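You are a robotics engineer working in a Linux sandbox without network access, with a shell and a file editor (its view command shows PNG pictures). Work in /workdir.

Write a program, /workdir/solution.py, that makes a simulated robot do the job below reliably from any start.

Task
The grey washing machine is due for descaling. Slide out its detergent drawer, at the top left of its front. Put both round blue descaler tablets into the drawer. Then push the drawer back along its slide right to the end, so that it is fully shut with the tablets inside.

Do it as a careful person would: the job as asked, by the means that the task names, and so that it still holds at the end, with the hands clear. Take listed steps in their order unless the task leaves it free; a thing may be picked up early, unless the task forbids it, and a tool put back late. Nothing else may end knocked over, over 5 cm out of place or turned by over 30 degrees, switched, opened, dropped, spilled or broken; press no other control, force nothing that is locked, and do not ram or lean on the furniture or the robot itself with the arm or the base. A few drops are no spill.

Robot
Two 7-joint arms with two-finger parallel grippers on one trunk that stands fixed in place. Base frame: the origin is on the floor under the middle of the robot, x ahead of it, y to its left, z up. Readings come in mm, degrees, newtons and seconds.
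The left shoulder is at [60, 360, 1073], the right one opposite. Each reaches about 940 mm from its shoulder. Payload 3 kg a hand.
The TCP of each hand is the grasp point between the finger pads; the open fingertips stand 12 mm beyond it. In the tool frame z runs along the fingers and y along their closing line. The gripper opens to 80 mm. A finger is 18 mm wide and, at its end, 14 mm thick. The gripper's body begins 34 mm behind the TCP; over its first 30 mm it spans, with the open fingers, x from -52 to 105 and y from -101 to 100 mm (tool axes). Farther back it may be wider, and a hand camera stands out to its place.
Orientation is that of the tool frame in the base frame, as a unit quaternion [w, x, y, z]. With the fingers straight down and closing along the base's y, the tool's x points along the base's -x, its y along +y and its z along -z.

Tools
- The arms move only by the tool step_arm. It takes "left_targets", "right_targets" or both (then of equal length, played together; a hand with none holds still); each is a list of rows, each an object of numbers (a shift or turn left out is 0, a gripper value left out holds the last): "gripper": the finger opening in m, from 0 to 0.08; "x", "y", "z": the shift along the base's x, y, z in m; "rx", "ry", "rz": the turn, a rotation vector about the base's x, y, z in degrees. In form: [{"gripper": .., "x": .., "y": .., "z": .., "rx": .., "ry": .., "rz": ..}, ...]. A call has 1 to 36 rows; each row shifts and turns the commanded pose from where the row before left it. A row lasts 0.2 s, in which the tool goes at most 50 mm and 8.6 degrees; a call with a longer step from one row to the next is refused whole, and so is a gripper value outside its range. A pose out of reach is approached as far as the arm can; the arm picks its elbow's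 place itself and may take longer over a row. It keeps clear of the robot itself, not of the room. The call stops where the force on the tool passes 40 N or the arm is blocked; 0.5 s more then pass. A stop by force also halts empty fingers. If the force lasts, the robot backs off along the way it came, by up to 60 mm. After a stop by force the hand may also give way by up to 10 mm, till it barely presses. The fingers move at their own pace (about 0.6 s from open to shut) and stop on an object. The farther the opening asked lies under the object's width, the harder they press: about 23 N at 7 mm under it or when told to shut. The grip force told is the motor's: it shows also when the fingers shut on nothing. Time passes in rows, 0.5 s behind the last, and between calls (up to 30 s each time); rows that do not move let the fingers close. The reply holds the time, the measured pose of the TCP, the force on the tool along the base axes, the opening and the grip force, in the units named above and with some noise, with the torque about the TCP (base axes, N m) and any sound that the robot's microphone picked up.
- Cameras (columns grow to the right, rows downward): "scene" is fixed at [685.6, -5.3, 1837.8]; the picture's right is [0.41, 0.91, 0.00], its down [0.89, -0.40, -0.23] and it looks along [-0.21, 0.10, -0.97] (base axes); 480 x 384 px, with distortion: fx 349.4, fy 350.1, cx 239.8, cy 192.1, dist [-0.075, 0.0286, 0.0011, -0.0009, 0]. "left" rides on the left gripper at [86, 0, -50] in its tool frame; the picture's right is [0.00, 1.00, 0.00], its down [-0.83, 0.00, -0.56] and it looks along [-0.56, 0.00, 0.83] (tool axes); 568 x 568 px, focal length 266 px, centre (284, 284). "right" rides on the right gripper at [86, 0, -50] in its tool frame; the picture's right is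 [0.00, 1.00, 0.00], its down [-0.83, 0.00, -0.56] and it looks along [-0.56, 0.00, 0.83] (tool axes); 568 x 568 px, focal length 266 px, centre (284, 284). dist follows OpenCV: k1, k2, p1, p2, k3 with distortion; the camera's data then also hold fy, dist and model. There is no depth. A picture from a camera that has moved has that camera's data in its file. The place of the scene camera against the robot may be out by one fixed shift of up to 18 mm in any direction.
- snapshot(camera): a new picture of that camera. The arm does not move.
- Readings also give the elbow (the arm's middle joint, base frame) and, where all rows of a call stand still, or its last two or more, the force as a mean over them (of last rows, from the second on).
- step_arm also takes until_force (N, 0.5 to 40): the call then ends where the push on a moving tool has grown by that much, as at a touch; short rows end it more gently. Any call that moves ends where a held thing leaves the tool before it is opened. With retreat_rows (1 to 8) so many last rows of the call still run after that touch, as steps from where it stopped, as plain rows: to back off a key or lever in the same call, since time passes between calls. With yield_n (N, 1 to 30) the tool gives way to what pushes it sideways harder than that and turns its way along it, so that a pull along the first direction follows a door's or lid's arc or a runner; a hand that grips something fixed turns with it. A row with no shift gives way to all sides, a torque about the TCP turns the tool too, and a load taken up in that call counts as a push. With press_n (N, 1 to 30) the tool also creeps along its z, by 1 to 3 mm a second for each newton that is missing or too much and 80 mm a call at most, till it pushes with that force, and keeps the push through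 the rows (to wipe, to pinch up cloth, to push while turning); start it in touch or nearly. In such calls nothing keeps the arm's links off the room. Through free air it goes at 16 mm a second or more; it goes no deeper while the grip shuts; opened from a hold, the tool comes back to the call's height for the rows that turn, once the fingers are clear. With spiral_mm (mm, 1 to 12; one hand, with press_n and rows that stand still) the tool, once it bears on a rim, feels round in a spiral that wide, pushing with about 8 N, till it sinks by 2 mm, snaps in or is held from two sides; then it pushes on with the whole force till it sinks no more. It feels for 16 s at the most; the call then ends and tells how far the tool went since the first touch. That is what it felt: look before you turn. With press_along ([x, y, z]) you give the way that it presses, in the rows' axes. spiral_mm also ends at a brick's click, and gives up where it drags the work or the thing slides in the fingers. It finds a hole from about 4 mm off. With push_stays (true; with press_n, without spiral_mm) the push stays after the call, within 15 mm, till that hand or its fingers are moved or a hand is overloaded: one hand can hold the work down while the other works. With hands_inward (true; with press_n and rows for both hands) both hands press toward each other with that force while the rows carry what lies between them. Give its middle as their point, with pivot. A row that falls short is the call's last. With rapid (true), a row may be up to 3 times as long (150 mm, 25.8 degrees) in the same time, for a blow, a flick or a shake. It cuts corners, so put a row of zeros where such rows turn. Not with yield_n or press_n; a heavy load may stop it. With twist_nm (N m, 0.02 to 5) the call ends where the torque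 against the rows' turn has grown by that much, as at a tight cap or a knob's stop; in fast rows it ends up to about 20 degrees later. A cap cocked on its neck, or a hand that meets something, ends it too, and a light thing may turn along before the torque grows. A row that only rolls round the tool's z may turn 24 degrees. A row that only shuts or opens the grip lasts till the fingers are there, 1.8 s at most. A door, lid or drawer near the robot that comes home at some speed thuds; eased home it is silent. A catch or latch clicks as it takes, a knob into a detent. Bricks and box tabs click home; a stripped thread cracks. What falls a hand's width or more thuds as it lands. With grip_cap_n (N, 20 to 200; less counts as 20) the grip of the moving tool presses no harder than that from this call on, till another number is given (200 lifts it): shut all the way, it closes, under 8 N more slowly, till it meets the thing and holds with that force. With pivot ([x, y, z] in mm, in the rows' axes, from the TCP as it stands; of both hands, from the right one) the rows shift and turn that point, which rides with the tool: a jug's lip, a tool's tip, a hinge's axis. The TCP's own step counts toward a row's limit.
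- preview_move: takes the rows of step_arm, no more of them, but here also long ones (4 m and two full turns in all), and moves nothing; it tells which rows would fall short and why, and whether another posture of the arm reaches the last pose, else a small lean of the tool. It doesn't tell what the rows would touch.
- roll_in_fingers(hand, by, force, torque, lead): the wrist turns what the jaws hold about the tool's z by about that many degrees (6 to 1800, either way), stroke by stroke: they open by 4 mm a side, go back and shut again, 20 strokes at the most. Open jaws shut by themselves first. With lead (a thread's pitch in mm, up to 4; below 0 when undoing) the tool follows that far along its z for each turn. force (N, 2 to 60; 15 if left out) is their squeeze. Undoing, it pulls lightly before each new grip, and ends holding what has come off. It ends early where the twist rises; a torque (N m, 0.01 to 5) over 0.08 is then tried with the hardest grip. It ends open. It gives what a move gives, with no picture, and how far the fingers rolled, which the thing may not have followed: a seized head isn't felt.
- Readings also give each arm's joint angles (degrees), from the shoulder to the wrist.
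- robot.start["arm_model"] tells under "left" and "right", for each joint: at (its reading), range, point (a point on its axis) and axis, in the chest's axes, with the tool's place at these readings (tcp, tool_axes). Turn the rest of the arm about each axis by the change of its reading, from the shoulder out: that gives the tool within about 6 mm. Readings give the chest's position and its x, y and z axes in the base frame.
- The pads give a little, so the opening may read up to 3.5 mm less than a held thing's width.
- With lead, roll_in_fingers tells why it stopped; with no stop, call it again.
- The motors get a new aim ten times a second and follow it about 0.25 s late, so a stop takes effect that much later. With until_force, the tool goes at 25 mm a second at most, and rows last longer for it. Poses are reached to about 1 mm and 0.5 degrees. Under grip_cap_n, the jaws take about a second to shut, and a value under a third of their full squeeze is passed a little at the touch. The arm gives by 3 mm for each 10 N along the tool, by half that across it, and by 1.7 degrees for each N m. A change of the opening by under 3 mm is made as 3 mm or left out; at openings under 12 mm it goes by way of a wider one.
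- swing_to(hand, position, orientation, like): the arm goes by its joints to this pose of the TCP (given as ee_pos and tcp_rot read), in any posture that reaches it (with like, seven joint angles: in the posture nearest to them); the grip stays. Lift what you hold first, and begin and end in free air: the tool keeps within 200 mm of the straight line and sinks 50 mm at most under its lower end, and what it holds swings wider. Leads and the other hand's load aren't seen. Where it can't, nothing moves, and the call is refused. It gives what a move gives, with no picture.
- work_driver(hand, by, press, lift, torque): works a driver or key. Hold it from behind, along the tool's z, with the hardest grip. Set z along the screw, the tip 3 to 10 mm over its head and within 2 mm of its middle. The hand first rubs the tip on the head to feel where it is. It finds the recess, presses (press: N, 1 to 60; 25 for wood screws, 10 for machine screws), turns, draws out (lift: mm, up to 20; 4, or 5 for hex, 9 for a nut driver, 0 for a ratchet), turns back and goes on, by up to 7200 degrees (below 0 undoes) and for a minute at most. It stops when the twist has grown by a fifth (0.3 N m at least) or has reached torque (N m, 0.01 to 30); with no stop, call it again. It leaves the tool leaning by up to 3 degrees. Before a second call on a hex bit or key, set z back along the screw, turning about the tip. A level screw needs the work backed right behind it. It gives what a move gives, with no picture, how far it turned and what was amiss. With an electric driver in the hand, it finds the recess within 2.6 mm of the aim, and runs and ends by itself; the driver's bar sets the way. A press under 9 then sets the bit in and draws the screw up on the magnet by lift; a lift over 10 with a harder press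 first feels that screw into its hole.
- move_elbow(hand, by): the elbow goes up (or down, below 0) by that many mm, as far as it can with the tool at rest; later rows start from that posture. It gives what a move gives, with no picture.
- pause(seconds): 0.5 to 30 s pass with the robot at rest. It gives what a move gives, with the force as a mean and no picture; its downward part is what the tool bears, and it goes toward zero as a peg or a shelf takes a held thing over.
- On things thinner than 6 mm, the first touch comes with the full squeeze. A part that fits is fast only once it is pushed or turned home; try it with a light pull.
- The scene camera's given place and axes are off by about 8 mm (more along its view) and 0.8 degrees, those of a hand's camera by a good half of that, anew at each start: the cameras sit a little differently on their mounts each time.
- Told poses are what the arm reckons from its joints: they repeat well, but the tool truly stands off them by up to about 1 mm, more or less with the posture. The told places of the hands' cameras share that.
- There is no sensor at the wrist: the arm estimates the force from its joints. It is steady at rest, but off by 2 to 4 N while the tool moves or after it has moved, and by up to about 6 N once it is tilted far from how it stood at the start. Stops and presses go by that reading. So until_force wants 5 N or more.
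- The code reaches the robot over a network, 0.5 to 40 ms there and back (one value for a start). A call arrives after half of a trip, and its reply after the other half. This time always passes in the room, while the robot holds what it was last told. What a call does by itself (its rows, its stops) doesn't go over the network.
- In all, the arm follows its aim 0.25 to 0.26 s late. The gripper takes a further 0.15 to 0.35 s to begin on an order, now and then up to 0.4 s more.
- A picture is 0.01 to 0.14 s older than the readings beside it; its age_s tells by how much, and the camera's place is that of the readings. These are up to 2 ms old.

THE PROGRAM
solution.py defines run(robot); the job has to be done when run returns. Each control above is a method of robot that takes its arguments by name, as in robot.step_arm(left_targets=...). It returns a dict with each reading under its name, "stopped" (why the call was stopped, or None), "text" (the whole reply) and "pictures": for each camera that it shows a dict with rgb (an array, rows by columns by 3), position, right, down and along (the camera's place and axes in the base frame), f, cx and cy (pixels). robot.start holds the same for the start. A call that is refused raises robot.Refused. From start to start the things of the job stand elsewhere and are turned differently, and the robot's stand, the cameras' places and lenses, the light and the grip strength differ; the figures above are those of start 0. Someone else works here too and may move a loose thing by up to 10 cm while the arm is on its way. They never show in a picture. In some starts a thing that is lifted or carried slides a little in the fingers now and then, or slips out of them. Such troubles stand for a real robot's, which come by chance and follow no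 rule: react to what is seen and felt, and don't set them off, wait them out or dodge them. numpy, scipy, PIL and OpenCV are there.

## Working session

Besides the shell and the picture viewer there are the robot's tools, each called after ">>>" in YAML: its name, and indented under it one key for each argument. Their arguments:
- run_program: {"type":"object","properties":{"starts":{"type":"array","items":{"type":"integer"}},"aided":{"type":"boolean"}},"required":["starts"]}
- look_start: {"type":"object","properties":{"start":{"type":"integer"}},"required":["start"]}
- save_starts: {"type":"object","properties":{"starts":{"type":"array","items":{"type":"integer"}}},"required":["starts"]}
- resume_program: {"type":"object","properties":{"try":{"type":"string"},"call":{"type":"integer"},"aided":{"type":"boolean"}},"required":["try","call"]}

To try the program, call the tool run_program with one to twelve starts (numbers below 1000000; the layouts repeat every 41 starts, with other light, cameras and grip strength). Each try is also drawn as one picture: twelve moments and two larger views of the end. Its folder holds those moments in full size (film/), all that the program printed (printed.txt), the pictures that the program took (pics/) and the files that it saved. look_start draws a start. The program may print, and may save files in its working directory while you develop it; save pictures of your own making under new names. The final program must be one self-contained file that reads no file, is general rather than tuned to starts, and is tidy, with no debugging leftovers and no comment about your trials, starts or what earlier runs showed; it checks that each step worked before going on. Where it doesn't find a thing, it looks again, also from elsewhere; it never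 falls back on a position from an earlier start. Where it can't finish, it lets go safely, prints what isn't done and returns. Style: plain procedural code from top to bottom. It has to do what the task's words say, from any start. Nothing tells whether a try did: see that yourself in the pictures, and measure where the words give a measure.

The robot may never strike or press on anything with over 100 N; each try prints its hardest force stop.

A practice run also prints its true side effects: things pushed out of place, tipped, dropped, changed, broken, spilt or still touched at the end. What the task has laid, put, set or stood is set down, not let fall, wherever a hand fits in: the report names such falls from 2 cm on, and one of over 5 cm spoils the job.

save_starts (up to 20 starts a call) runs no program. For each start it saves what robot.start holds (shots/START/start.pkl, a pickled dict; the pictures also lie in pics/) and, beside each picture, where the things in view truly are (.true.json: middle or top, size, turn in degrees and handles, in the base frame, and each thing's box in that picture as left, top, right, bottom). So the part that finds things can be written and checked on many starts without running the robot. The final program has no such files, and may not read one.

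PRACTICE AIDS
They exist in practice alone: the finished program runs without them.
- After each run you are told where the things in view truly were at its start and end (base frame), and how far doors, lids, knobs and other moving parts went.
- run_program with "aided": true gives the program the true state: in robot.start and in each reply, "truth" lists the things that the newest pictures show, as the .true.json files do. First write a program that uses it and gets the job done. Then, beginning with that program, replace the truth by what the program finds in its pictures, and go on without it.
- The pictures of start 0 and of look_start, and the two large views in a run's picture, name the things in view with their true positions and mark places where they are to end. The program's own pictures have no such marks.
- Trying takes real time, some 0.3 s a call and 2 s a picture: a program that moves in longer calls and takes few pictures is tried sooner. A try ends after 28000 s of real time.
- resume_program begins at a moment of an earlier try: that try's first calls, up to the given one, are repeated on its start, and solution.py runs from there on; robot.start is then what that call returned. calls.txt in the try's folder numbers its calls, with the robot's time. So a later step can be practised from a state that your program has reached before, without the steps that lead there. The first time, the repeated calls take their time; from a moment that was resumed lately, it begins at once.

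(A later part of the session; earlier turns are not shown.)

```bash
cd /workdir; python - <<'E'
import re,ast
s=open('solution.py').read()
print('runs of >2 blank lines:',len(re.findall(r'\n{4,}',s)),'| trailing spaces:',len(re.findall(r' +\n',s)))
t=ast.parse(s)
names=[n.name for n in t.body if isinstance(n,ast.FunctionDef)]
print('unused functions:',[n for n in names if len(re.findall(r'\b'+n+r'\b',s))<2])
print([l for l in s.splitlines() if l.lstrip().startswith('#') or 'print(' in l or l.startswith(('import','from'))])
E
```

```text
runs of >2 blank lines: 0 | trailing spaces: 0
unused functions: []
['from types import SimpleNamespace', 'import cv2', 'import numpy as np', 'from scipy.ndimage import gaussian_filter1d', 'from scipy.optimize import minimize', 'from scipy.sparse.csgraph import dijkstra', 'from scipy.spatial.transform import Rotation', '# ---------------------------------------------------------------- geometry', "# ---------------------------------------------------------------- the arms' model", '# ---------------------------------------------------------------- seeing', '# Borders between dark and bright: where they run, and the way to their brighter side.', '# ---------------------------------------------------------------- planning', '# ---------------------------------------------------------------- moving', '# ---------------------------------------------------------------- the steps of the job', '        print("Both tablets are in the drawer and it is shut.")', '        print(f"Stopped: {trouble}. Not done: {\', \'.join(name for name, _ in steps)}.")']
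```

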